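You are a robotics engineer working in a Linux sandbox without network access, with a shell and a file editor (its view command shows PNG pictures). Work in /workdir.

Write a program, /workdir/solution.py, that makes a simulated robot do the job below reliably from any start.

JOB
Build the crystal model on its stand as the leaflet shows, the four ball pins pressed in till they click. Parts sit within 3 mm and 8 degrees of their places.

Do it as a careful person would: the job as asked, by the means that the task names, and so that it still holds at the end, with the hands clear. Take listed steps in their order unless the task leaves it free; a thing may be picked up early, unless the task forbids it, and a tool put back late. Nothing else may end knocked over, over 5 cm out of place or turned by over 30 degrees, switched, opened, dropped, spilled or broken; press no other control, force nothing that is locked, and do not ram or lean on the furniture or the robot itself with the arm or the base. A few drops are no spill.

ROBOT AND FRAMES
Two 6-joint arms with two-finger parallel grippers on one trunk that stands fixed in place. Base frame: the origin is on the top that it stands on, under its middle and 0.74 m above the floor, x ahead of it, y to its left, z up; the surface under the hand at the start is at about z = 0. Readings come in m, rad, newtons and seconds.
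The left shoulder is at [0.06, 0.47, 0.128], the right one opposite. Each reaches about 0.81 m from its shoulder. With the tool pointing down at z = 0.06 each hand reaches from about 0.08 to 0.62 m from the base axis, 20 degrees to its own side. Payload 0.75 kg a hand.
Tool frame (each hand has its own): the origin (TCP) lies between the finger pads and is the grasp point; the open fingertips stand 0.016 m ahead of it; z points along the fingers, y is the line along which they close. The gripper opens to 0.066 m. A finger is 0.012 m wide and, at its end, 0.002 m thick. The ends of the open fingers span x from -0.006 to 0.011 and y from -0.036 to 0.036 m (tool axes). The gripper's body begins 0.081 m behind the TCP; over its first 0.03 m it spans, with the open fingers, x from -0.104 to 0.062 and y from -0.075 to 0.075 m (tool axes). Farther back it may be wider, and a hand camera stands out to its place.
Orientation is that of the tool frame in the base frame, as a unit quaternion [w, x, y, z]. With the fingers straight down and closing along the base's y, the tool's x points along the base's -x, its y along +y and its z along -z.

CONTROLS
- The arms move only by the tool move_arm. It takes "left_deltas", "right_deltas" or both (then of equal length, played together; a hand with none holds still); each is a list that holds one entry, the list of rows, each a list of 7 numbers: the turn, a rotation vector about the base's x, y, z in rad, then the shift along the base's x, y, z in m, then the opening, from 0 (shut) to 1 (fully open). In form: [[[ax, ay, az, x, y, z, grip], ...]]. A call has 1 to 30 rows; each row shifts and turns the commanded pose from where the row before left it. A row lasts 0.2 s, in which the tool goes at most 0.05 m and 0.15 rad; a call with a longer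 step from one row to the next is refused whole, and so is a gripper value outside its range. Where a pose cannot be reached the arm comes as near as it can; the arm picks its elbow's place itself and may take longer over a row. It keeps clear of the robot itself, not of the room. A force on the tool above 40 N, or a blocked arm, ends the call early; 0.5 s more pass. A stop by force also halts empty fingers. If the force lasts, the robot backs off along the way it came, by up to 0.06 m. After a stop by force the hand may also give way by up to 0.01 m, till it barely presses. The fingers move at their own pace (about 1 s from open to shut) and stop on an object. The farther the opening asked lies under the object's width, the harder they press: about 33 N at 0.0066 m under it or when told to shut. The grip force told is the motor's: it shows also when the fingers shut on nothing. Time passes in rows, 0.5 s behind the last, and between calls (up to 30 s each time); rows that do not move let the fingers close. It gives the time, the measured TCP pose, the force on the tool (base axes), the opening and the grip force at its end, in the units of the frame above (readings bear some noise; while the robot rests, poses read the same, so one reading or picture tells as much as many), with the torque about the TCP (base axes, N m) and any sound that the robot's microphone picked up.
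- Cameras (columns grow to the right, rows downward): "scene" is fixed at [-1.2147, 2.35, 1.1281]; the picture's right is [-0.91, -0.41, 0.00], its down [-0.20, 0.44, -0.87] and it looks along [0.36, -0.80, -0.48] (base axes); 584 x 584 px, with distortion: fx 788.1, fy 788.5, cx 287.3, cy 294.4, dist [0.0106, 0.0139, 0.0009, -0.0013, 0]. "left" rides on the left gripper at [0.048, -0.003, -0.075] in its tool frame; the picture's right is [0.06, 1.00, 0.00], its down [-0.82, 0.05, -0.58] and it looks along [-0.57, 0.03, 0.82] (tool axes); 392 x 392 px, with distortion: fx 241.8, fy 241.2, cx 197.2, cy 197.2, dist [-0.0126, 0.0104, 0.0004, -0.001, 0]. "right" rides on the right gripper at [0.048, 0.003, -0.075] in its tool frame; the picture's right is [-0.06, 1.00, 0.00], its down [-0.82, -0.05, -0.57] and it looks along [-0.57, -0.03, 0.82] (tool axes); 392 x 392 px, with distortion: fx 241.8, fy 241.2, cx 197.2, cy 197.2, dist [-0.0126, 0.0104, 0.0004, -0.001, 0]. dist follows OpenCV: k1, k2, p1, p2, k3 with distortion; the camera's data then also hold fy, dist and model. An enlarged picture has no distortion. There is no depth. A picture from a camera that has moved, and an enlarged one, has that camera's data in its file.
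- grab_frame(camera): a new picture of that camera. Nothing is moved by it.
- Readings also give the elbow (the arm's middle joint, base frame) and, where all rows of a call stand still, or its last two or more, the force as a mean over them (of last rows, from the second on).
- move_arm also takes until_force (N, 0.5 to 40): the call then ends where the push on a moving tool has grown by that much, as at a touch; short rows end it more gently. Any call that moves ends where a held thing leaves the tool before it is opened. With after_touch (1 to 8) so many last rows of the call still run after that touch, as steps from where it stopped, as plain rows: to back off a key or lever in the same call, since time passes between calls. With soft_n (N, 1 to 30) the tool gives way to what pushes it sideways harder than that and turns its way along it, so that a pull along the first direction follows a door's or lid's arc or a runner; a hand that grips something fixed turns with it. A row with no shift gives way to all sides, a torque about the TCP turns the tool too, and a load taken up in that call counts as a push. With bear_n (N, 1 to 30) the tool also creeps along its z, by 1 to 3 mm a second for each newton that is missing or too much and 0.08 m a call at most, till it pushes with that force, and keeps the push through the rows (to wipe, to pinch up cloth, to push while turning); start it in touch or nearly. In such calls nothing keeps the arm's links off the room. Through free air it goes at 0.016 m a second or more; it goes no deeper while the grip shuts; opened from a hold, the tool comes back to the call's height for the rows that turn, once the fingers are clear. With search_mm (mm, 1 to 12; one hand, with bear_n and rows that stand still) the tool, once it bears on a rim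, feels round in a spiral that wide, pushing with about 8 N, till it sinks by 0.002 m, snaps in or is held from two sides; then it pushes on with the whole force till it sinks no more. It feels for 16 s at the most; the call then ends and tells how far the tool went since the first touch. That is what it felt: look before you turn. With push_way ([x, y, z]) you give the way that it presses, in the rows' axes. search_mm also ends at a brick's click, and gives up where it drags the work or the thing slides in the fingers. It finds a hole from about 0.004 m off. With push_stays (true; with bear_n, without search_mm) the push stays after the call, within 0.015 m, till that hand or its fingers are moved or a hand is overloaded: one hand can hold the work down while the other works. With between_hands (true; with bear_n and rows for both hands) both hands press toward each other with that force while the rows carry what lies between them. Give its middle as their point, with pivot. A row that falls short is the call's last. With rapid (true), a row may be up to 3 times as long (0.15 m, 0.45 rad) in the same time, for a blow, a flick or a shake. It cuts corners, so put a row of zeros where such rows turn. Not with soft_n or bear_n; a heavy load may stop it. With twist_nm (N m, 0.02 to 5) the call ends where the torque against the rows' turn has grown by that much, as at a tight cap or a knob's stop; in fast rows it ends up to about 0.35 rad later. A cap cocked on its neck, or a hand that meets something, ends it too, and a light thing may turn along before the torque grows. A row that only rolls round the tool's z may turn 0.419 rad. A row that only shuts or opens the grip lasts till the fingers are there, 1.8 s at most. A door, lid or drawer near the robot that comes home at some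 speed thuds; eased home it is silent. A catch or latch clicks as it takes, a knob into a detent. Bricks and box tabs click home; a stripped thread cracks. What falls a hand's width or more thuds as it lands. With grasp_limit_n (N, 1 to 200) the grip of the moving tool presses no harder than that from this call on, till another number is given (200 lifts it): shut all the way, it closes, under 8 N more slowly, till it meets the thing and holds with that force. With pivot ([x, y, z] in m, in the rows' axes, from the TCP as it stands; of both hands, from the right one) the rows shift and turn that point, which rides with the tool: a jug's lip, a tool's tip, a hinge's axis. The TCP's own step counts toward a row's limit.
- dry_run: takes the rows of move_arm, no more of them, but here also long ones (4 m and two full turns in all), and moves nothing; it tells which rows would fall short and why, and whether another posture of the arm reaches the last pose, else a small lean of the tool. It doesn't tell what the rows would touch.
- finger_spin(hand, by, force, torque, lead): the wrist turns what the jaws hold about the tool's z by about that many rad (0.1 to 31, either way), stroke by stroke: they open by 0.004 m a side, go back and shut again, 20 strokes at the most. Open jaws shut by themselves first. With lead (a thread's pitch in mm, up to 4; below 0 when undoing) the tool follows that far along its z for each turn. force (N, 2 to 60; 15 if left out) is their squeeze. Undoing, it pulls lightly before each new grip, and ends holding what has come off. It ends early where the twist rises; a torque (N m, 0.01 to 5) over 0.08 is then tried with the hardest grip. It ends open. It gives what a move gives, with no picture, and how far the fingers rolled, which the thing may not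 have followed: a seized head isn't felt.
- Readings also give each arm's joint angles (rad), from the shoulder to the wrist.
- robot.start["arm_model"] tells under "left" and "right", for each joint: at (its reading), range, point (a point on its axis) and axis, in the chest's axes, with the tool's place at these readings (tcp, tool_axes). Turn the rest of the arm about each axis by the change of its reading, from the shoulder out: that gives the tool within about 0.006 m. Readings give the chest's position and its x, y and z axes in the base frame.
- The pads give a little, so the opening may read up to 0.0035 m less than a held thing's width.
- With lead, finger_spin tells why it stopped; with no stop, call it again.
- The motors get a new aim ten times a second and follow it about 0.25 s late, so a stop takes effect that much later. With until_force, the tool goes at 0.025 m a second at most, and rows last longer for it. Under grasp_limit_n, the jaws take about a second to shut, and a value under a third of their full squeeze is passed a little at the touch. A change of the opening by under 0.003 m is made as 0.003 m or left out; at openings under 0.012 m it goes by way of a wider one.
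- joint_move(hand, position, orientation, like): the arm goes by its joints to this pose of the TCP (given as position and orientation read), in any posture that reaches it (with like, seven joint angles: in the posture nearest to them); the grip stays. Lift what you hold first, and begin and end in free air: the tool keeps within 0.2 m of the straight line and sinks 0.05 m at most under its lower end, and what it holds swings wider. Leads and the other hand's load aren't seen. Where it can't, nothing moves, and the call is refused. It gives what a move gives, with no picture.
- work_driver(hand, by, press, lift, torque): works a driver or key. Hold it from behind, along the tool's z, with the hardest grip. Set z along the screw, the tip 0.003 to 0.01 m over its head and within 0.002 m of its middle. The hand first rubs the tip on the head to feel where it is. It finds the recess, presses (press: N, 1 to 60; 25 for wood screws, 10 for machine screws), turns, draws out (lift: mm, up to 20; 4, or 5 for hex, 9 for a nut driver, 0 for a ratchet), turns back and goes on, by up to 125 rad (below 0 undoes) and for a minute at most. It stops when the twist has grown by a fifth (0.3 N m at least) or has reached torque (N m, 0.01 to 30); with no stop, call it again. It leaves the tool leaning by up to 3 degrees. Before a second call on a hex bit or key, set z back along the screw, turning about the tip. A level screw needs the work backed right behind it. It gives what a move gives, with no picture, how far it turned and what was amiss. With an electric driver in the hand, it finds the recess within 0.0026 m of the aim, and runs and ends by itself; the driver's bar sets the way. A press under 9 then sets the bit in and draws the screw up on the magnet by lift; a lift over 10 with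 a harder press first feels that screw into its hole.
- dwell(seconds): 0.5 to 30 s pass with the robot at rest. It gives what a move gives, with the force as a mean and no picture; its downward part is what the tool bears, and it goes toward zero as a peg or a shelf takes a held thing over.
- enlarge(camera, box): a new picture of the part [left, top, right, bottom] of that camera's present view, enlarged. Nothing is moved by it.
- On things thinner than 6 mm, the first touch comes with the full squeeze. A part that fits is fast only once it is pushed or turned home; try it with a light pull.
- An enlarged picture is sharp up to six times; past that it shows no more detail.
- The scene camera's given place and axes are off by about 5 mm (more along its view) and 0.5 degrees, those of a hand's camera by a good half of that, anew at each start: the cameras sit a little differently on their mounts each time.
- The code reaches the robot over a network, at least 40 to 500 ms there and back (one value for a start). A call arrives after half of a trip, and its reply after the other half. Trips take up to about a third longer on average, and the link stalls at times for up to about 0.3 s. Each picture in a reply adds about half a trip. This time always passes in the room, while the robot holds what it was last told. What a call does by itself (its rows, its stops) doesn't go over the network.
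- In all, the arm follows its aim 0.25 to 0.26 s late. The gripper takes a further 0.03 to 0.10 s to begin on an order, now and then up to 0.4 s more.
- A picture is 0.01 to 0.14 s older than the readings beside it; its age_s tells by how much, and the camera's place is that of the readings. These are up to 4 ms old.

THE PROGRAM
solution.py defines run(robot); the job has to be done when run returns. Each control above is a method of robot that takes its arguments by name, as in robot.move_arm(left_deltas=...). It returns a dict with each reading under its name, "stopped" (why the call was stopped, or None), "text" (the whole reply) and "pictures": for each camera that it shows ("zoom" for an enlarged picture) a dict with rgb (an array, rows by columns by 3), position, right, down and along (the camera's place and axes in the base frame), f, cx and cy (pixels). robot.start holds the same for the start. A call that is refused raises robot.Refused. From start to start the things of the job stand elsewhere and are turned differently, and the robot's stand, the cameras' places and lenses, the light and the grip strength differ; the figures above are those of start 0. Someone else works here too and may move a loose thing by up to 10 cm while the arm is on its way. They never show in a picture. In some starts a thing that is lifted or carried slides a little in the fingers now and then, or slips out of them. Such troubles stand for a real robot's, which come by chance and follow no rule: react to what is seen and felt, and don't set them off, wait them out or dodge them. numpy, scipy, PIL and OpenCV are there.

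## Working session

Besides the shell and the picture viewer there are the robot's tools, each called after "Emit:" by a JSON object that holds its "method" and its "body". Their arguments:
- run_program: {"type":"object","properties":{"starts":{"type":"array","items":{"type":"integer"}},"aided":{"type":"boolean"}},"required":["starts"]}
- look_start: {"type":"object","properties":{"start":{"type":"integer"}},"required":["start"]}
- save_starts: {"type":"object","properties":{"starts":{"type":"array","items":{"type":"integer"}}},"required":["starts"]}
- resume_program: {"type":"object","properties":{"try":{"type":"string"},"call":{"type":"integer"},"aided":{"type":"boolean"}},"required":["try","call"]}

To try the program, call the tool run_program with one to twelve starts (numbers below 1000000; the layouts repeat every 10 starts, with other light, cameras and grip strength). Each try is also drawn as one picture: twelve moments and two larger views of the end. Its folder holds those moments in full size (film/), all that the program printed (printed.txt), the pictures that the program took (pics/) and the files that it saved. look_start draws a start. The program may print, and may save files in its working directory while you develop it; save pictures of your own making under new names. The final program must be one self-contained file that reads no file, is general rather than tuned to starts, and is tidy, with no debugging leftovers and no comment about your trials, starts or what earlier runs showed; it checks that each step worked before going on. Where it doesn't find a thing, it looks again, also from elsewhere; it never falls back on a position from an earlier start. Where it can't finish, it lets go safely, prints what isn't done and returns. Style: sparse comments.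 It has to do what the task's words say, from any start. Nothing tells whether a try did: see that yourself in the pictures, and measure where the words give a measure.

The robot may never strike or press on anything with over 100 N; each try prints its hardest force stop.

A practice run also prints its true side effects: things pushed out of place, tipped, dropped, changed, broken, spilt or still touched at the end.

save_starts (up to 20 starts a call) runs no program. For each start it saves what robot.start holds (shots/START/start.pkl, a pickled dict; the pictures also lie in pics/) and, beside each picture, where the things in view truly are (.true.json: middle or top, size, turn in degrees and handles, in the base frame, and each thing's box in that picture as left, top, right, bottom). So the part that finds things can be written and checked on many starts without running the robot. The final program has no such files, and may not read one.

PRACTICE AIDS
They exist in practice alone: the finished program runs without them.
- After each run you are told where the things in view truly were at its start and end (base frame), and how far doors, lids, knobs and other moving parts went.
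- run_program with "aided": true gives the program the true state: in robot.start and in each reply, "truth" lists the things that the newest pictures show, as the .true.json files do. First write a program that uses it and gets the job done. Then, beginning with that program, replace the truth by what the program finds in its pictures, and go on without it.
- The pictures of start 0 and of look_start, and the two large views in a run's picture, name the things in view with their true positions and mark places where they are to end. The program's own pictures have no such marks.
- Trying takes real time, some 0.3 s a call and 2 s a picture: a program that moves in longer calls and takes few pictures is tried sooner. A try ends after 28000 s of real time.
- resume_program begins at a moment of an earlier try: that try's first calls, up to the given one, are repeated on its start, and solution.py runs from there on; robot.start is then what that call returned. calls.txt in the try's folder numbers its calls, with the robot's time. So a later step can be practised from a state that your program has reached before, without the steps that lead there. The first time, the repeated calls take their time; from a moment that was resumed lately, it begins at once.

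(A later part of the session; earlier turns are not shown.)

```bash
cd /workdir && ls && wc src/*.py dev/*.py && cat src/h_build.py
```

```text
__pycache__
dev
pics
runs
shots
solution.py
src
start0
v
   118    460   3063 src/a_base.py
   237   1343  11396 src/b_arm.py
   176   1038   8420 src/c_view.py
   132    900   6216 src/c_wfit.py
   122    736   5349 src/c_xkit.py
    89    560   4565 src/d_cal.py
   216   1526  11463 src/e_find.py
   197   1231   9649 src/f_bench.py
   254   1856  13615 src/g_plan.py
   528   2893  26916 src/h_build.py
    23     77   1448 dev/base0.py
     7     20    399 dev/calls.py
    26    109   1362 dev/dryfit.py
    23     62   1184 dev/dryfit2.py
    15     46   1048 dev/dryfit3.py
    19    119   1095 dev/e.py
    28    103   2010 dev/geofit.py
    78    266   4850 dev/kin.py
    85    337   4602 dev/lib.py
    14     44    632 dev/mont.py
    12     84   1146 dev/names.py
    41    276   2260 dev/rec.py
     7     33    511 dev/show.py
    15     35    758 dev/stitch.py
     8     23    326 dev/sub.py
     4     14    179 dev/t.py
     5     28    488 dev/t2.py
    44    152   2557 dev/t3.py
    25     85   1813 dev/t4.py
    33    144   1824 dev/t5.py
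    19     58    952 dev/t6.py
    26     91   1277 dev/t7.py
    11     41    615 dev/t8.py
    37    140   2152 dev/t9.py
    20     66   1401 dev/t_plan.py
    15     54    982 dev/t_route.py
    15     59   1081 dev/t_stand.py
    30    242   1674 dev/x_dry.py
    21    120   1063 dev/x_dry2.py
     1      0      1 dev/x_none.py
    25    161   1152 dev/x_pins.py
    16     34    947 dev/x_servo.py
    13     37    673 dev/x_stair.py
  2830  15703 145114 total


# ---------------------------------------------------------------- the job

# Bearing, reach and height of the hand, then extra wrist pitch, side swing and roll.
SURVEY = [(-0.45, 0.3, 0.26, 0, 0, 1.4), (-0.1, 0.36, 0.26, 0, 0.2, 1.5), (0.25, 0.3, 0.24, 0.2, -0.1, 1.6),
          (0.55, 0.38, 0.28, -0.15, 0.1, 1.4), (0.85, 0.3, 0.25, 0, 0, 1.7), (1.2, 0.3, 0.26, 0.1, -0.2, 1.4),
          (1.2, 0.24, 0.24, 0.25, 0, 0.4), (0.6, 0.22, 0.26, 0.3, 0, -0.3), (1.2, 0.32, 0.27, 0, 0, -1.4),
          (0.9, 0.4, 0.25, -0.1, 0.2, -1.6), (0.55, 0.3, 0.24, 0, -0.2, -1.4), (0.2, 0.38, 0.27, 0.1, 0, -1.7),
          (-0.2, 0.3, 0.24, -0.2, 0.1, -1.5)]
PARKED = (0, 0.3, 0.28, 0, 0, 0)
RAISED = np.array([0, -0.12, 0, 0, 0, 0])
# Wrist joints for the close looks at the stand.
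STAND_WRISTS = [(0.6, 1.3, -2.2), (-0.5, 1.0, -2.6), (0, 1.7, -0.4), (0.6, 1.1, 2.6), (-0.6, 1.3, 2.2)]


def posture(arm, bearing, reach, z, pitch, side, roll):
    R = about(2, arm.sign * bearing)
    T = pose(arm.shoulder * [1, 1, 0] + R @ [reach, 0, z], R @ np.diag([-1.0, 1, -1]))
    return arm.joints_for(T)[0] + [0, 0, 0, side, pitch, roll]


class Builder:
    def __init__(self, robot):
        self.robot, self.bench = robot, Bench()
        self.arms = [Arm(robot, "left"), Arm(robot, "right")]
        self.active = self.lost = None
        self.attempts, self.searched = 0, False

    # ------------------------------------------------------------ moving and looking

    def use(self, arm):
        if self.active not in (arm, None):
            self.active.follow(route(self.bench, self.active, posture(self.active, *PARKED)))
        self.active = arm

    def travel(self, arm, q):
        self.use(arm)
        arm.follow(route(self.bench, arm, q))

    def arm_for(self, X):
        return min(self.arms, key=lambda arm: norm(X - arm.shoulder) - 0.2 * (arm is self.active))

    def picture(self, arm, spheres=None):
        """A picture of the whole view, or enlarged around some spheres."""
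        camera = self.robot.start["pictures"][arm.side]
        size = side = len(camera["rgb"])
        corner = np.zeros(2)
        if spheres is not None:
            X = (spheres[:, None, :3] + spheres[:, None, 3:] * globe(40)).reshape(-1, 3)
            X = apply(inv(arm.camera_at(arm.q, arm.reading @ arm.mount)), X)
            uv = (X[:, :2] / X[:, 2:].clip(0.01) * camera["f"] + [camera["cx"], camera["cy"]]).clip(0, size)
            side = np.clip(np.ptp(uv, axis=0).max(), size / 5, size)
            corner = ((uv.min(0) + uv.max(0) - side) / 2).clip(0, size - side)
        box = [int(v) for v in (*corner, *(corner.astype(int) + side))]
        return View(arm, self.robot.enlarge(camera=arm.side, box=box)["pictures"]["zoom"])

    def look_at(self, arm, X, radius, earlier=(), wanted=None):
        """Takes a picture of a place, from a wanted direction or else from a new one."""
        def penalty(ways):
            if wanted is not None:
                return 4 * angle(ways, wanted)
            alike = sum(8 * (0.62 - angle(ways, view.eye - X)).clip(0) for view in earlier)
            return alike + 6 * (angle(ways, UP) - 0.35 - 0.15 * len(earlier)).clip(0)

        if not arm.held:
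            arm.grip = 1.0
        distances = np.array([0.23, 0.29, 0.37]) + 0.6 * max(radius - 0.07, 0)
        self.travel(arm, viewpoint(self.bench, arm, X, distances, penalty))
        return self.picture(arm, np.array([[*X, radius]]))

    def sweep(self, arm):
        for entry in SURVEY:
            arm.follow([posture(arm, *entry)])
            yield self.picture(arm)

    # ------------------------------------------------------------ the survey

    def survey(self):
        for arm in self.arms:
            arm.follow([arm.joints_for(shifted(arm.tool(), [-0.03, -0.03 * arm.sign, 0.03]))[0], posture(arm, *PARKED)])
        calibrations = [self.calibrate(arm) for arm in self.arms]
        self.align(calibrations)
        for arm, calibration in zip(self.arms, calibrations):
            plate = Fit(plate_outline, pose(apply(arm.base(), arm.shoulder) * [1, 1, 0]), calibration.views,
                        [1e-4, 1e-4, 0.03, 0.01, 0.01, 1e-4], 0.015)
            self.bench.set_arm(arm.side, plate.T)
            self.bench.set_tray(arm.side, search_tray(calibration.views))
        self.bench.set_leaflet(search_leaflet([view for c in calibrations for view in c.views]).T)
        for calibration in calibrations:
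            self.take_stock(calibration.views)

    def calibrate(self, arm):
        calibration, views = Calibration(arm), list(self.sweep(arm))
        arm.cast = colour_cast(views)
        for view in views:
            calibration.add(view)
        calibration.rematch()
        tray = search_tray(views)
        for view in views:
            fit = Fit(tray_outline, tray, [view], [0.005] * 3 + [0.003] * 3)
            if fit.support > 0.7:
                calibration.add_board(view, fit, tray)
        calibration.solve(5)
        stand, sightings = search_stand(views, np.array([0.32, 0.0]), 0.3), 0
        for wrist in 2 * STAND_WRISTS:
            fit = self.circle_stand(arm, stand, wrist)
            if fit:
                stand, sightings = flat(*planar(fit.T)), sightings + 1
                calibration.add(fit.view)
                calibration.add_board(fit.view, fit, stand)
                calibration.solve(4)
            if sightings == len(STAND_WRISTS):
                break
        calibration.rematch()
        arm.follow([arm.q + RAISED, posture(arm, *PARKED)])
        if sightings < 2:
            raise Halt("the stand was not found")
        return calibration

    def circle_stand(self, arm, stand, wrist):
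        T = pose(stand[:3, 3] + 0.03 * UP - TURNS @ (LENS + 0.29 * about(1, -0.28) @ UP), TURNS)
        q, usable = arm.joints_for(T)
        q = min(q[usable & (T[:, 2, 3] > CRUISE + 0.025)], key=lambda q: norm(q[3:] - wrist))
        arm.follow([arm.q + RAISED, q + RAISED, q])
        return self.sight_stand(arm, self.picture(arm, placed(stand, np.c_[RODS + DECK * UP, [0.055] * 5])), stand)

    def sight_stand(self, arm, view, guess):
        """Fits the stand in this picture, or else searches a wide one for it."""
        fitted, blockers = self.bench.fitted, self.bench.before_stand(arm)
        fit, enough = fit_stand(view, guess, fitted, blockers), 0.6 - 0.005 * len(fitted)
        if fit.support < enough:
            view = self.picture(arm)
            fit = fit_stand(view, search_stand([view], guess[:2, 3], 0.24, planar(guess)[2], fitted), fitted, blockers)
        fit.view = view
        note("stand", fit.support, fit.points, fit.hits, offset(fit.T, guess) * 1000)  #D
        return fit if fit.support > enough and sum(fit.hits.get(layer, 0) for layer in ("brass", *RADIUS)) > 10 else None

    def align(self, calibrations):
        """Shifts both arms' frames halfway toward each other, so that they agree on the stand."""
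        states = [calibration.last_board() for calibration in calibrations]
        for i, wrist in zip((0, 1, 0, 1), STAND_WRISTS):
            arm = self.arms[i]
            fit = self.circle_stand(arm, flat(*states[i]), wrist)
            arm.follow([arm.q + RAISED, posture(arm, *PARKED)])
            if fit and norm(offset(fit.T, flat(*states[i]))[2:5] * [0.1, 1, 1]) < 0.004:
                break
            states[i] = planar(fit.T) if fit else states[i]
        one, other = states
        other[2] -= np.round((other[2] - one[2]) / (np.pi / 2)) * np.pi / 2
        self.bench.stand = flat(*(one + other) / 2)
        note("align", (one - other) * 1000)  #D
        for calibration, state in zip(calibrations, (one, other)):
            calibration.arm.origin = self.bench.stand @ inv(flat(*state))
            for view in calibration.views:
                view.place()

    def take_stock(self, views, near=None):
        side = -views[0].arm.sign
        low, high = ((-0.05, side * 0.3 - 0.35), (0.62, side * 0.3 + 0.35)) if near is None else (near - 0.25, near + 0.25)
        self.bench.review_balls(views, 3 if near is None else 2)
        for kind in (SPINDLE, TUBE, FRAME):
            if self.bench.missing(kind) > 0:
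                self.bench.look_for(kind, views, low, high)
        note("stock", {k.name: self.bench.missing(k) for k in KINDS if self.bench.missing(k)})  #D

    def search_near(self, X):
        arm, X, views = self.arm_for(X), X * [1, 1, 0], []
        for _ in range(3):
            views.append(self.look_at(arm, X, 0.22, views))
        self.take_stock(views, X)

    def search_all(self):
        with suppress(Halt):
            self.find_stand(self.arm_for(self.bench.stand[:3, 3]))
        for arm in self.arms:
            arm.grip = 1.0
            self.travel(arm, posture(arm, *SURVEY[0]))
            views = list(self.sweep(arm))
            self.bench.set_tray(arm.side, search_tray(views))
            self.take_stock(views)
        self.search_near(self.bench.stand[:3, 3])

    def find_stand(self, arm):
        views = []
        for _ in range(4):
            views.append(self.look_at(arm, self.bench.stand[:3, 3] + DECK * UP, 0.12, views))
            fit = self.sight_stand(arm, views[-1], self.bench.stand)
            if fit:
                return self.bench.move_stand(fit.T)
        raise Halt("the stand was not found")

    # ------------------------------------------------------------ picking up

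    def inspect(self, part, arm):
        """Measures a loose part from two sides, or from more until its axis shows."""
        views, wanted = [], None
        while len(views) < 6:
            spheres = placed(part.T, part.kind.spheres())[:, :3]
            middle = (spheres.mean(0) + part.place) / 2
            views.append(self.look_at(arm, middle, max(0.06, norm(spheres - middle).max() + 0.035), views, wanted))
            if len(views) < 2:
                continue
            self.bench.review_balls(views)
            blockers = self.bench.blockers(part.place)
            fit = fit_part(views, part.kind, part.T, 0.08, 0.001 if part.kind.layer in RADIUS else 0.003, blockers)
            note("inspect", part.kind.name, fit.T[:3, 3] * 1000, fit.T[:3, 2], fit.support, keep=("inspect", part.kind, fit.T, views))  #D
            found = credit(fit, views, part.kind) > 0.42
            if part not in self.bench.loose or not found and len(views) > 2:
                self.bench.loose = [other for other in self.bench.loose if other is not part]
                raise Missing(part.place)
            if not found:
                continue
            part.T = fit.T
            if part.kind.layer not in RADIUS:
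                return
            if part.kind.layer == "red":
                axis, score = shaft_of(views[-3:], part.place, blockers)
                note("shaft", axis, score)  #D
                if score > 0.3 - 0.018 * len(views):
                    part.kind, part.T = PIN, aimed(part.T, axis)
                    return
            bead = GREEN if part.kind is GREEN else RED
            axis, score = axis_of(views, bead, part.place, UP, np.pi / 2)
            sight = max((unit(view.eye - part.place) @ axis for view in views), key=abs)
            note("bore", axis, score, sight)  #D
            if score > 0.46 - 0.03 * len(views) and (abs(sight) > 0.6 or len(views) > 4):
                part.kind, part.T = bead, aimed(part.T, axis)
                return
            sides = circle(24)
            known = np.max([np.abs(sides @ unit(view.eye - part.place)) for view in views], 0)
            unseen = sides[np.argmin(known + 0.05 * sides @ unit(part.place - arm.shoulder))]
            wanted = axis * np.sign(sight) if score > 0.28 and abs(sight) < 0.6 else unseen + 0.5 * UP
        raise Halt(f"a {part.kind.name} could not be made out")

    def plan_for(self, part, goals):
        """A way straight to the stand, or else to a place on the table from which there is one."""
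        bench, kind = self.bench, part.kind
        options = {arm: grasps(bench, arm, part) for arm in self.arms}
        bench.loose.remove(part)
        try:
            plans = [self.reachable_plan(arm, kind, options[arm], goals) for arm in self.arms]
            direct = min(filter(None, plans), key=lambda plan: plan.cost, default=None)
            if direct and direct.cost < 7:
                return direct
            takers = sorted(self.arms, key=lambda arm: min(norm(goal.T[:3, 3] - arm.shoulder) for goal in goals))
            for taker, giver in ((taker, giver) for taker in takers for giver in takers if options[giver]):
                for rest in resting_goals(bench, kind, giver, taker):
                    first = self.reachable_plan(giver, kind, options[giver], [rest])
                    second = first and best_plan(bench, taker, kind, grasps(bench, taker, Part(kind, rest.T)), goals)
                    if second and (not direct or max(first.cost, second.cost) < direct.cost - 2):
                        return first
            if not direct:
                raise Halt(f"no way was found to take a {kind.name} to the stand")
            return direct
        finally:
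            bench.loose.append(part)

    def reachable_plan(self, arm, kind, options, goals):
        """The best plan whose grasp the robot itself allows; others are struck from the options."""
        while plan := best_plan(self.bench, arm, kind, options, goals):
            tool = plan.grasp.tool
            path = arm.joints_for(np.array([backed(tool, BACK_OFF), backed(tool, -0.002), lifted(arm, tool)]))[0]
            if foot_room(arm, path, plan.grasp.gap).min() > 0.025:
                return plan
            self.use(arm)
            if abs(arm.gap - plan.grasp.gap) > 0.003:
                arm.set_gap(plan.grasp.gap)
            if arm.can_follow([path[0] + 2 * RAISED, *path]):
                return plan
            note("refused grasp", path[1], foot_room(arm, path, plan.grasp.gap) * 1000)  #D
            options[:] = [grasp for grasp in options if norm(offset(grasp.tool, tool) * [1, 1, 1, 8, 8, 8]) > 0.12]
        return None

    def pick(self, part, arm, grasp):
        kind, tool = part.kind, grasp.tool
        self.use(arm)
        arm.set_gap(grasp.gap)
        self.travel(arm, arm.joints_for(backed(tool, BACK_OFF))[0])
        view = self.picture(arm, placed(part.T, kind.spheres() + [0, 0, 0, 0.008]))
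        fit = fit_part([view], kind, part.T, 0.01, 0.002, self.bench.blockers(part.place))
        note("last look", fit.support, offset(fit.T, part.T) * 1000, keep=("last", kind, fit.T, [view]))  #D
        if fit.support < 0.5:
            part.doubted_by = arm
            raise Halt(f"the {kind.name} is no longer where it was")
        tool = shifted(tool, (fit.T[:3, 3] - part.place) * [1, 1, 0.5])
        if not arm.approach(tool, min(0.004, 0.0155 - grasp.depth)):
            arm.glide(backed(tool, BACK_OFF))
            raise Halt(f"the fingers did not get around the {kind.name}")
        arm.held, arm.hold, arm.width, self.attempts = kind, grasp.hold, grasp.width, 0
        arm.set_gap(0)
        note("gripped", arm.gap * 1000, offset(arm.tool(), tool) * 1000, arm.force)  #D
        if arm.has_lost() or arm.gap > grasp.width + 0.0025:
            arm.held = None
            arm.set_gap(grasp.gap)
            arm.glide(backed(tool, BACK_OFF))
            raise Halt(f"the fingers missed the {kind.name}")
        self.bench.loose.remove(part)
        arm.glide(lifted(arm, tool))

    def measure_hold(self, arm, cones=(0.45, 1.2)):
        """Finds how the part sits in the fingers, and tells whether that showed clearly."""
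        kind, T = arm.held, arm.tool() @ arm.hold
        if arm.has_lost():
            raise Halt(f"the {kind.name} has left the fingers")
        for cone in cones:
            view = self.picture(arm, placed(T, kind.spheres() + [0, 0, 0, 0.008 + 0.4 * cone * kind.foot]))
            found, clear = fit_held(view, kind, T, arm.tool() @ pose([PAD_X, 0, 0.006]), cone)
            note("hold", clear, offset(inv(arm.tool()) @ found, inv(arm.tool()) @ T) * 1000, keep=("hold", kind, found, [view]))  #D
            arm.hold = inv(arm.tool()) @ found
            if clear:
                return True
        return False

    # ------------------------------------------------------------ setting down

    def hover(self, arm, plan):
        return arm.joints_for(shifted(plan.T, plan.goal.rise * UP) @ inv(arm.hold))[0]

    def plan_held(self, arm, goals):
        return best_plan(self.bench, arm, arm.held, [Grasp(0, arm.hold)], goals)

    def lower(self, arm, T, height, step=0.012, free=True):
        tool = shifted(T, height * UP) @ inv(arm.hold)
        arm.glide(tool, step, free)
        return tool

    def release(self, arm):
        gap, arm.held = arm.held.width + RELEASE_PLAY, None
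        arm.set_gap(gap)

    def put_down(self, arm, goal=None):
        """Lays the held part on the table: at the goal if it can, or else wherever there is room."""
        bench, kind = self.bench, arm.held
        self.measure_hold(arm, (0.45,))
        goals = chain([goal] * bool(goal), resting_goals(bench, kind, arm, arm, arm.hold))
        plan = next(filter(None, (self.plan_held(arm, [goal]) for goal in goals)), None)
        if not plan:
            raise Halt(f"there is no room to put the {kind.name} down")
        self.travel(arm, self.hover(arm, plan))
        self.measure_hold(arm, (0.45,))
        self.lower(arm, plan.T, 0.008)
        self.lower(arm, plan.T, -0.001, 0.006, False)
        note("put down", plan.T[:3, 3], offset(arm.tool() @ arm.hold, plan.T) * 1000, arm.force)  #D
        self.release(arm)
        bench.loose.append(Part(kind, plan.T, -0.8))
        arm.glide(shifted(arm.tool(), LIFT * UP))

    def goals(self, kind, seats):
        entry = (SOCKET_TOP if kind is PIN else ROD_TOP) + kind.foot - seats[0][2]
        fall = 0.0 if kind in (PIN, FRAME) else np.clip(entry - 0.025, 0, 0.07)
        return [Goal(self.bench.stand @ pose(seat), entry + HOVER, fall) for seat in seats]

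    def mount(self, arm, seats):
        """Threads the held part on its rod, or sets it in its socket, and lets go."""
        bench, kind = self.bench, arm.held
        self.attempts += 1
        clear = self.measure_hold(arm)
        if kind is PIN or not clear:
            self.find_stand(arm)
            clear = self.measure_hold(arm) or clear or isinstance(kind, Bead)
        plan = self.plan_held(arm, self.goals(kind, seats))
        if not plan or not clear or self.attempts > 5:
            return self.put_down(arm)
        self.travel(arm, self.hover(arm, plan))
        self.measure_hold(arm)
        if angle(arm.hold[:3, 2], plan.grasp.hold[:3, 2]) > 0.05 + 0.04 * self.attempts:
            raise Halt(f"the {kind.name} has turned in the fingers")
        seat, entry = inv(bench.stand) @ plan.T, plan.goal.rise - HOVER
        T = self.stand_below(arm) @ seat
        feet = CORNERS if kind is FRAME else CENTRE - kind.foot * UP
        self.line_up(arm, T, entry, feet)
        self.lower(arm, T, entry - 0.012, 0.006, False)
        self.measure_hold(arm, (0.45,))
        miss = apply(inv(T) @ arm.tool() @ arm.hold, feet) - feet
        note("entered", (miss - entry * UP) * 1000, arm.force)  #D
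        if miss[:, 2].max() > entry - 0.0035 or norm(miss[:, :2]).max() > 0.004:
            arm.glide(shifted(arm.tool(), 0.025 * UP))
            raise Halt(f"the {kind.name} did not go on")
        self.lower(arm, T, plan.fall + (-0.002 if kind is PIN else 0.001), 0.012, False)
        note("down", plan.fall, offset(arm.tool() @ arm.hold, T) * 1000, arm.force)  #D
        self.release(arm)
        del arm.failed_grasps[-1:]
        part = Part(kind, bench.stand @ seat)
        bench.loose.append(part)
        arm.glide(shifted(T, max(plan.goal.rise, 0.03) * UP) @ inv(arm.hold), 0.02)
        self.finish(part, seat[:3, 3], [self.picture(arm, placed(T, kind.spheres() + [0, 0, 0, 0.015]))])

    def stand_below(self, arm):
        """The stand's pose as this hand sees it from where it hovers."""
        view, spread = self.picture(arm), (0.002, 0.002, 0.01, 0.002, 0.002, 0.0007)
        fit = fit_stand(view, self.bench.stand, self.bench.fitted, self.bench.before_stand(arm), spread)
        note("hover stand", fit.support, fit.points, fit.hits, offset(fit.T, self.bench.stand) * 1000, keep=("stand", None, fit.T, [view]))  #D
        if fit.support > 0.5:
            self.bench.move_stand(fit.T)
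            return fit.T
        if self.attempts < 2:
            self.find_stand(arm)
            raise Halt("the stand was not where it had been")
        return self.bench.stand

    def line_up(self, arm, T, entry, feet):
        """Brings the part's feet just above their places, anew if it slides in the fingers meanwhile."""
        for _ in range(3):
            before = apply(arm.hold, feet)
            arm.settle(self.lower(arm, T, entry + 0.005), before)
            self.measure_hold(arm, (0.45,))
            if norm(apply(arm.hold, feet) - before).max() < 0.0015:
                break

    def finish(self, part, seat, views):
        """Presses a pin home, and checks that the part has come to rest in its seat."""
        bench, kind = self.bench, part.kind
        if kind is PIN and not any(arm.clicked for arm in self.arms):
            self.press(part)
            views = [self.picture(self.active, np.array([[*part.place, 0.03]]))]
        T = aimed(pose(apply(bench.stand, seat), part.T[:3, :3]), UP * np.sign(part.T[2, 2]))
        bench.loose.remove(part)
        for _ in range(4):
            if views:
                fit = fit_part(views[-2:], kind, T, 0.03, 0.002, bench.blockers())
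                note("seated", fit.support, fit.points, offset(fit.T, T) * 1000, keep=("seated", kind, fit.T, views))  #D
                if fit.support > 0.55 and norm(offset(fit.T, T)[3:]) < 0.003:
                    self.arms[0].clicked = self.arms[1].clicked = False
                    return bench.fitted.append(Part(kind, inv(bench.stand) @ T))
            views = views + [self.look_at(self.arm_for(T[:3, 3]), T[:3, 3], 0.09, views)]
        raise Missing(T[:3, 3])

    def press(self, part):
        arm, tool = pressing_pose(self.bench, sorted(self.arms, key=lambda arm: arm is not self.active), part)
        self.travel(arm, arm.joints_for(shifted(tool, 0.03 * UP))[0])
        views = [self.picture(arm, np.array([[*part.place, 0.035]]))]
        fit = fit_part(views, PIN, shifted(part.T, 0.004 * UP), 0, 0.003, self.bench.blockers(part.place))
        note("pin top", fit.support, offset(fit.T, part.T)[3:] * 1000, keep=("top", PIN, fit.T, views))  #D
        if fit.support < 0.5:
            self.bench.loose.remove(part)
            raise Missing(part.place)
        arm.set_gap(PRESS_GAP)
        over = shifted(tool, 0.5 * (fit.T[:3, 3] - part.place) * [1, 1, 0] + 0.013 * UP)
        arm.glide(over)
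        arm.settle(over, PRESSED, 0.001)
        arm.glide(tool, 0.006, False)
        try:
            arm.push_down(PRESSED)
        finally:
            arm.glide(shifted(tool, 0.03 * UP))
        if not arm.clicked and part.setbacks < 2:
            raise Halt("the pin did not click")

    # ------------------------------------------------------------ the steps

    def open_seats(self, places, z):
        return [seat for seat in places + z * UP if all(norm(part.place - seat) > 0.005 for part in self.bench.fitted)]

    def advance(self, kind, seats):
        """Does the next thing that brings a part of this kind to one of the seats."""
        bench, arm = self.bench, self.active
        if arm and arm.has_lost():
            self.release(arm)
            self.lost = arm.tool()[:3, 3]
        if arm and arm.held:
            return self.mount(arm, seats)
        if self.lost is not None:
            place, self.lost = self.lost, None
            return self.search_near(place)
        parts = [part for part in bench.loose if part.kind.layer == kind.layer]
        for part, seat in product(parts, seats):
            if part.kind is kind and norm((part.place - apply(bench.stand, seat)) * [1, 1, 0.5]) < 0.008:
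                part.T, part.setbacks = pose(apply(bench.stand, seat), part.T[:3, :3]), part.setbacks + 1
                return self.finish(part, seat, [])
        part = min(parts, default=None,
                   key=lambda part: part.setbacks + 2.5 * (part.kind is not kind) + norm(part.place - bench.stand[:3, 3]))
        if not part or (part.kind is not kind or part.setbacks > 2) and bench.missing(kind) > 0 and not self.searched:
            self.searched = True
            return self.search_all()
        part.setbacks += 1
        self.inspect(part, part.doubted_by or self.arm_for(part.place))
        if part.kind is not kind or bench.threaded(part):
            return
        goals = self.goals(kind, seats)
        plan = self.plan_for(part, goals)
        note("plan", plan.arm.side, plan.cost, plan.grasp.cost, "lean", np.degrees(angle(plan.grasp.tool[:3, 2], -UP)), plan.grasp.hold[:3, 2], plan.grasp.hold[:3, 3] * 1000, plan.grasp.gap, plan.T[:3, 3], plan.fall)  #D
        self.searched = self.arms[0].clicked = self.arms[1].clicked = False
        plan.arm.failed_grasps.append(plan.grasp.tool)  # until the part has arrived
        self.pick(part, plan.arm, plan.grasp)
        if not any(plan.goal is goal for goal in goals):
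            self.put_down(plan.arm, plan.goal)
            plan.arm.failed_grasps.pop()

    def build(self):
        self.survey()
        for kind, places, z in STEPS:
            trouble = f"no {kind.name} was found"
            for _ in range(8 * len(places) + 12):
                seats = self.open_seats(places, z)
                if not seats:
                    break
                note("====", kind.name, len(seats))  #D
                try:
                    self.advance(kind, seats)
                except Halt as halt:
                    note("HALT", halt)  #D
                    trouble, self.lost = halt, halt.place
            if self.open_seats(places, z):
                raise Halt(trouble)

    def withdraw(self):
        """Lays down whatever is still held, and takes the hands away."""
        for _ in range(3):
            try:
                if self.active and self.active.has_lost():
                    self.release(self.active)
                if self.active and self.active.held:
                    self.put_down(self.active)
                return self.use(None)
            except Halt as halt:
                print(f"While withdrawing: {halt}.")


def run(robot):
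    builder = Builder(robot)
    try:
        builder.build()
    except Halt as halt:
        left = [f"{len(seats)} x {kind.name}" for kind, *where in STEPS if (seats := builder.open_seats(*where))]
        print(f"Stopped, because {halt}. Not fitted: {', '.join(left)}.")
    finally:
        builder.withdraw()
```

```bash
cd /workdir && cat src/b_arm.py
```

```text
# ---------------------------------------------------------------- arms

UPPER_ARM, FOREARM, HAND = np.array([0.05955, 0.0, 0.3]), 0.3, 0.19974
WRIST_TO_TOOL = np.array([[0.0, 0, 1], [0, 1, 0], [-1, 0, 0]])
Q_LOW = np.array([-2.0, -1.3, 0.5, -2.6, 0.3, -2.98])
Q_HIGH = np.array([2.0, 1.17, 2.92, 2.6, 2.1, 2.98])
SAG = np.array([0, 0.0028, 0.0017, 0.011, 0.011, 0.0])           # rad per N m of gravity
GIVE = np.array([0, 0.004, 0.0027, 0.015, 0.015, 0.0])           # rad per N m of a push
FRICTION = np.array([0.003, 0.016, 0.007, 0.003, 0.003, 0.003])  # rad by which a joint trails its command
FULL_GAP = 0.066
# Spread of the calibration: joint offsets, joint flex, base turn and shift, camera turn and shift.
CAL_SPREAD = np.r_[0.03, 0.03, 0.03, 0.08, 0.08, 0.08, 1e-4, 0.003, 0.005, 0.01, 0.01, 0.01,
                   0.02, 0.02, 0.002, 0.015, 0.015, 0.01, [0.006] * 3, [0.004] * 3]


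class Halt(Exception):
    """A step cannot go on as planned."""
    place = None


class OutOfReach(Halt):
    """The robot has held an arm back from its own body."""


class Missing(Halt):
    """A part is no longer at the place where it was."""

    def __init__(self, place):
        super().__init__("a part has gone from its place")
        self.place = place


def camera_pose(picture):
    return pose(picture["position"], rot(rotvec(np.array([picture[axis] for axis in ("right", "down", "along")]).T)))


class Arm:
    def __init__(self, robot, side):
        model = robot.start["arm_model"][side]
        self.robot, self.side = robot, side
        self.shoulder = np.add(robot.start["chest position"], model["point"][1])
        self.sign = np.sign(model["axis"][0][2])
        self.cal, self.origin, self.friction = np.zeros(len(CAL_SPREAD)), np.eye(4), FRICTION
        self.grip, self.cast = 1.0, (0.0, 0.0)
        self.held = self.hold = self.width = None
        self.clicked, self.failed_grasps = False, []
        self.read(robot.start)
        self.mount = inv(self.reading) @ camera_pose(robot.start["pictures"][side])
        self.sync()

    def read(self, reply):
        w, x, y, z = reply[self.side + "_orientation"]
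        self.reading = pose(reply[self.side + "_position"], Rotation.from_quat([x, y, z, w]).as_matrix())
        self.q = np.delete(reply[self.side + "_joint angles"], 2)
        self.gap = reply[self.side + "_finger_gap"]
        self.force = np.array(reply[self.side + "_force"])

    def sync(self):
        self.command, self.in_step = self.q - SAG * self.gravity(self.q), False

    def chain(self, q):
        """The nominal tool pose, and a point on each joint's axis with that axis."""
        q, s = np.asarray(q, float), self.sign
        waist = about(2, s * q[..., 0])
        elbow = self.shoulder + waist @ about(1, q[..., 1]) @ UPPER_ARM
        fore = waist @ about(1, q[..., 1] + q[..., 2] - np.pi / 2) @ about(0, s * q[..., 3])
        wrist = elbow + FOREARM * fore[..., 0]
        hand = fore @ about(1, q[..., 4]) @ about(0, s * q[..., 5])
        shoulder = np.broadcast_to(self.shoulder, elbow.shape)
        points = np.stack([shoulder, shoulder, elbow, wrist, wrist, wrist], -2)
        axes = np.stack([s * waist[..., 2], waist[..., 1], waist[..., 1], s * fore[..., 0], fore[..., 1],
                         s * hand[..., 0]], -2)
        return pose(wrist + HAND * hand[..., 0], hand @ WRIST_TO_TOOL), points, axes

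    def gravity(self, q):
        T, points, axes = self.chain(q)
        shoulder, elbow, wrist = points[..., 1, :], points[..., 2, :], points[..., 3, :]
        torque = np.zeros(np.shape(q))
        for joints, mass, centre in ((2, 0.79, 0.3 * shoulder + 0.7 * elbow), (3, 0.8, 0.45 * elbow + 0.55 * wrist),
                                     (6, 0.75, apply(T, [-0.02, 0, -0.1]))):
            moment = np.cross(centre[..., None, :] - points, -9.81 * mass * UP)
            torque[..., :joints] += np.sum(moment * axes, -1)[..., :joints]
        return torque

    def base(self):
        return self.origin @ pose(self.shoulder + self.cal[15:18], rot(self.cal[12:15])) @ pose(-self.shoulder)

    def bend(self, q):
        return self.cal[:6] + self.cal[6:12] * self.gravity(q)

    def tool_at(self, q):
        return self.base() @ self.chain(q + self.bend(q))[0]

    def tool(self):
        return self.tool_at(self.q) @ inv(self.chain(self.q)[0]) @ self.reading

    def camera_at(self, q, reading):
        return self.tool_at(q) @ pose(self.cal[21:24], rot(self.cal[18:21])) @ inv(self.chain(q)[0]) @ reading

    def camera_twists(self, q):
        """How each calibration value turns and shifts the camera, about the base's origin."""
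        T, points, axes = self.chain(q + self.bend(q))

        def turns(axes, points):
            return np.c_[axes, np.cross(points, axes)]

        joints, still = turns(axes, points), np.zeros((3, 3))
        return np.r_[joints, joints * self.gravity(q)[:, None], turns(np.eye(3), self.shoulder),
                     np.c_[still, np.eye(3)], turns(T[:3, :3].T, T[:3, 3]), np.c_[still, T[:3, :3].T]].T

    def joints_for(self, T):
        """Joint readings at which the tool truly has the pose T, and whether they are usable."""
        T, s = inv(self.base()) @ T, self.sign
        w = T[..., :3, 3] - HAND * T[..., :3, 2] - self.shoulder
        upper, crook, d = norm(UPPER_ARM), np.arctan2(UPPER_ARM[0], UPPER_ARM[2]), norm(w)
        yaw = np.arctan2(w[..., 1], w[..., 0])
        lift = angle(w, UP) - np.arccos(np.clip((upper ** 2 + d * d - FOREARM ** 2) / (2 * upper * d), -1, 1)) - crook
        elbow = np.arccos(np.clip((d * d - upper ** 2 - FOREARM ** 2) / (2 * upper * FOREARM), -1, 1)) + crook
        fore = about(2, yaw) @ about(1, lift + elbow - np.pi / 2)
        M = np.swapaxes(fore, -1, -2) @ T[..., :3, :3] @ WRIST_TO_TOOL.T
        true = np.stack([s * yaw, lift, elbow, s * np.arctan2(M[..., 1, 0], -M[..., 2, 0]),
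                         np.arccos(np.clip(M[..., 0, 0], -1, 1)), s * np.arctan2(M[..., 0, 1], M[..., 0, 2])], -1)
        q = true - self.bend(true - self.cal[:6])
        return q, np.all((q > Q_LOW) & (q < Q_HIGH), -1)

    def rows(self, moves):
        return {self.side + "_deltas": [[[*map(float, move), float(self.grip)] for move in moves]]}

    def send(self, moves):
        for i in range(0, len(moves), 30):
            try:
                reply = self.robot.move_arm(**self.rows(moves[i:i + 30]))
            except self.robot.Refused as refusal:
                self.sync()
                raise Halt(f"a move of the {self.side} arm was refused: {refusal}") from refusal
            self.read(reply)
            self.clicked |= "snap" in reply["text"] or "click" in reply["text"]
            if reply["stopped"]:
                self.sync()
                raise Halt(f"the {self.side} arm's move ended early: {reply['stopped']}")
            if "out of reach" in reply["text"]:
                self.sync()
                raise OutOfReach(f"a place is out of the {self.side} arm's reach")

    def can_follow(self, path):
        qs = between([self.command, *(path - SAG * self.gravity(np.array(path)))], 30 // len(path))
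        try:
            return "fall short" not in self.robot.dry_run(**self.rows(deltas(self.chain(qs)[0])))["text"]
        except self.robot.Refused:
            return False

    def follow(self, path, step=0.035, free=True):
        """Moves through joint readings, with commands that lead them by the sag and the friction."""
        fine = between([self.q, *path], 24)
        run = np.r_[0, np.cumsum(self.row_shares(fine, step))]
        marks = np.linspace(0, run[-1], int(np.ceil(run[-1])) + 1)
        if run[-1] > 0.5:
            marks = np.unique(np.r_[marks, 0.35 * marks[1], run[-1] - marks[1] * np.array([0.45, 0.15, 0.04])])
        aims = np.stack([np.interp(marks, run, joint) for joint in fine.T], -1)
        ways = np.clip(np.diff(aims, axis=0) / np.diff(marks)[:, None] * run[-1] / 0.002, -1, 1)
        self.steer(aims[1:] - SAG * self.gravity(aims[1:]) + ways * self.friction)
        miss = self.q - path[-1]
        if np.abs(miss).max() > 0.08:
            self.sync()
            raise Halt(f"the {self.side} arm fell short")
        if free:
            self.friction = np.clip(self.friction - 0.12 * ways[-1] * miss * self.in_step, FRICTION / 2, 2 * FRICTION)
            self.command = self.command + (0.5 if self.in_step else 1) * miss
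            self.in_step = True

    def row_shares(self, qs, step):
        moves = deltas(self.chain(qs)[0])
        return np.maximum.reduce([norm(moves[:, 3:]) / step, norm(moves[:, :3]) / min(0.14, 4 * step),
                                  np.abs(np.diff(qs, axis=0)).max(1) / (5 * step)]) + 1e-9

    def steer(self, commands):
        commands = np.r_[[self.command], commands]
        counts = np.ceil(self.row_shares(commands, 0.047) * 0.97).astype(int)
        rows = [np.linspace(a, b, n, endpoint=False) for a, b, n in zip(commands, commands[1:], counts)]
        self.command = commands[-1]
        self.send(np.r_[deltas(self.chain(np.concatenate(rows + [commands[-1:]]))[0]), np.zeros((1, 6))])

    def straight(self, start, end, n=4):
        return self.joints_for(np.array([nudged(start, k * offset(end, start) / n) for k in range(1, n + 1)]))[0]

    def glide(self, T, step=0.012, free=True):
        self.follow(self.straight(self.tool(), T), step, free)

    def settle(self, T, point=(0, 0, 0), within=0.0007):
        """Corrects the pose until a point of the tool is over its aim."""
        for _ in range(6):
            miss = apply(self.tool(), point) - apply(T, point)
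            if norm(miss * [1, 1, 0.4]).max() < within:
                break
            self.glide(T)
            within *= 1.12

    def approach(self, T, slack):
        """Moves along the fingers to the pose, easing off at a touch, and tells whether it got within the slack."""
        with suppress(OutOfReach):
            self.glide(backed(T, 0.012))
            calm = self.force
            self.glide(T, 0.006)
            if (calm - self.force) @ T[:3, 2] > 6:
                note("touched", calm, self.force)  #D
                self.glide(backed(self.tool(), 0.001))
            else:
                self.settle(T, within=0.0012)
        return norm(offset(self.tool(), T)[3:]) < slack

    def has_lost(self):
        return self.held and self.gap < 0.78 * self.width - 0.003

    def set_gap(self, gap):
        self.grip = np.clip(gap / FULL_GAP, 0, 1)
        self.send(np.zeros((2, 6)))

    def push_down(self, point):
        """Winds up the soft joints, step by step, for a straight push at a point of the tool till something clicks."""
        T, joints, axes = self.chain(self.q + self.bend(self.q))
        start, levers = self.command, np.sum(np.cross(apply(T, point) - joints, -UP) * axes, 1)
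        for force in range(4, 48, 4):
            if self.clicked or norm(self.force) > 37:
                break
            self.steer([start + force * levers * GIVE])
            note("push", force, self.force, (self.chain(self.q + self.bend(self.q))[0] - T)[:3, 3] * 1000)  #D
        self.steer([start])


def between(knots, n):
    return np.concatenate([np.linspace(a, b, n, endpoint=False) for a, b in zip(knots, knots[1:])] + [knots[-1:]])


def deltas(T):
    return np.c_[rotvec(T[1:, :3, :3] @ np.swapaxes(T[:-1, :3, :3], 1, 2)), np.diff(T[:, :3, 3], axis=0)]
```

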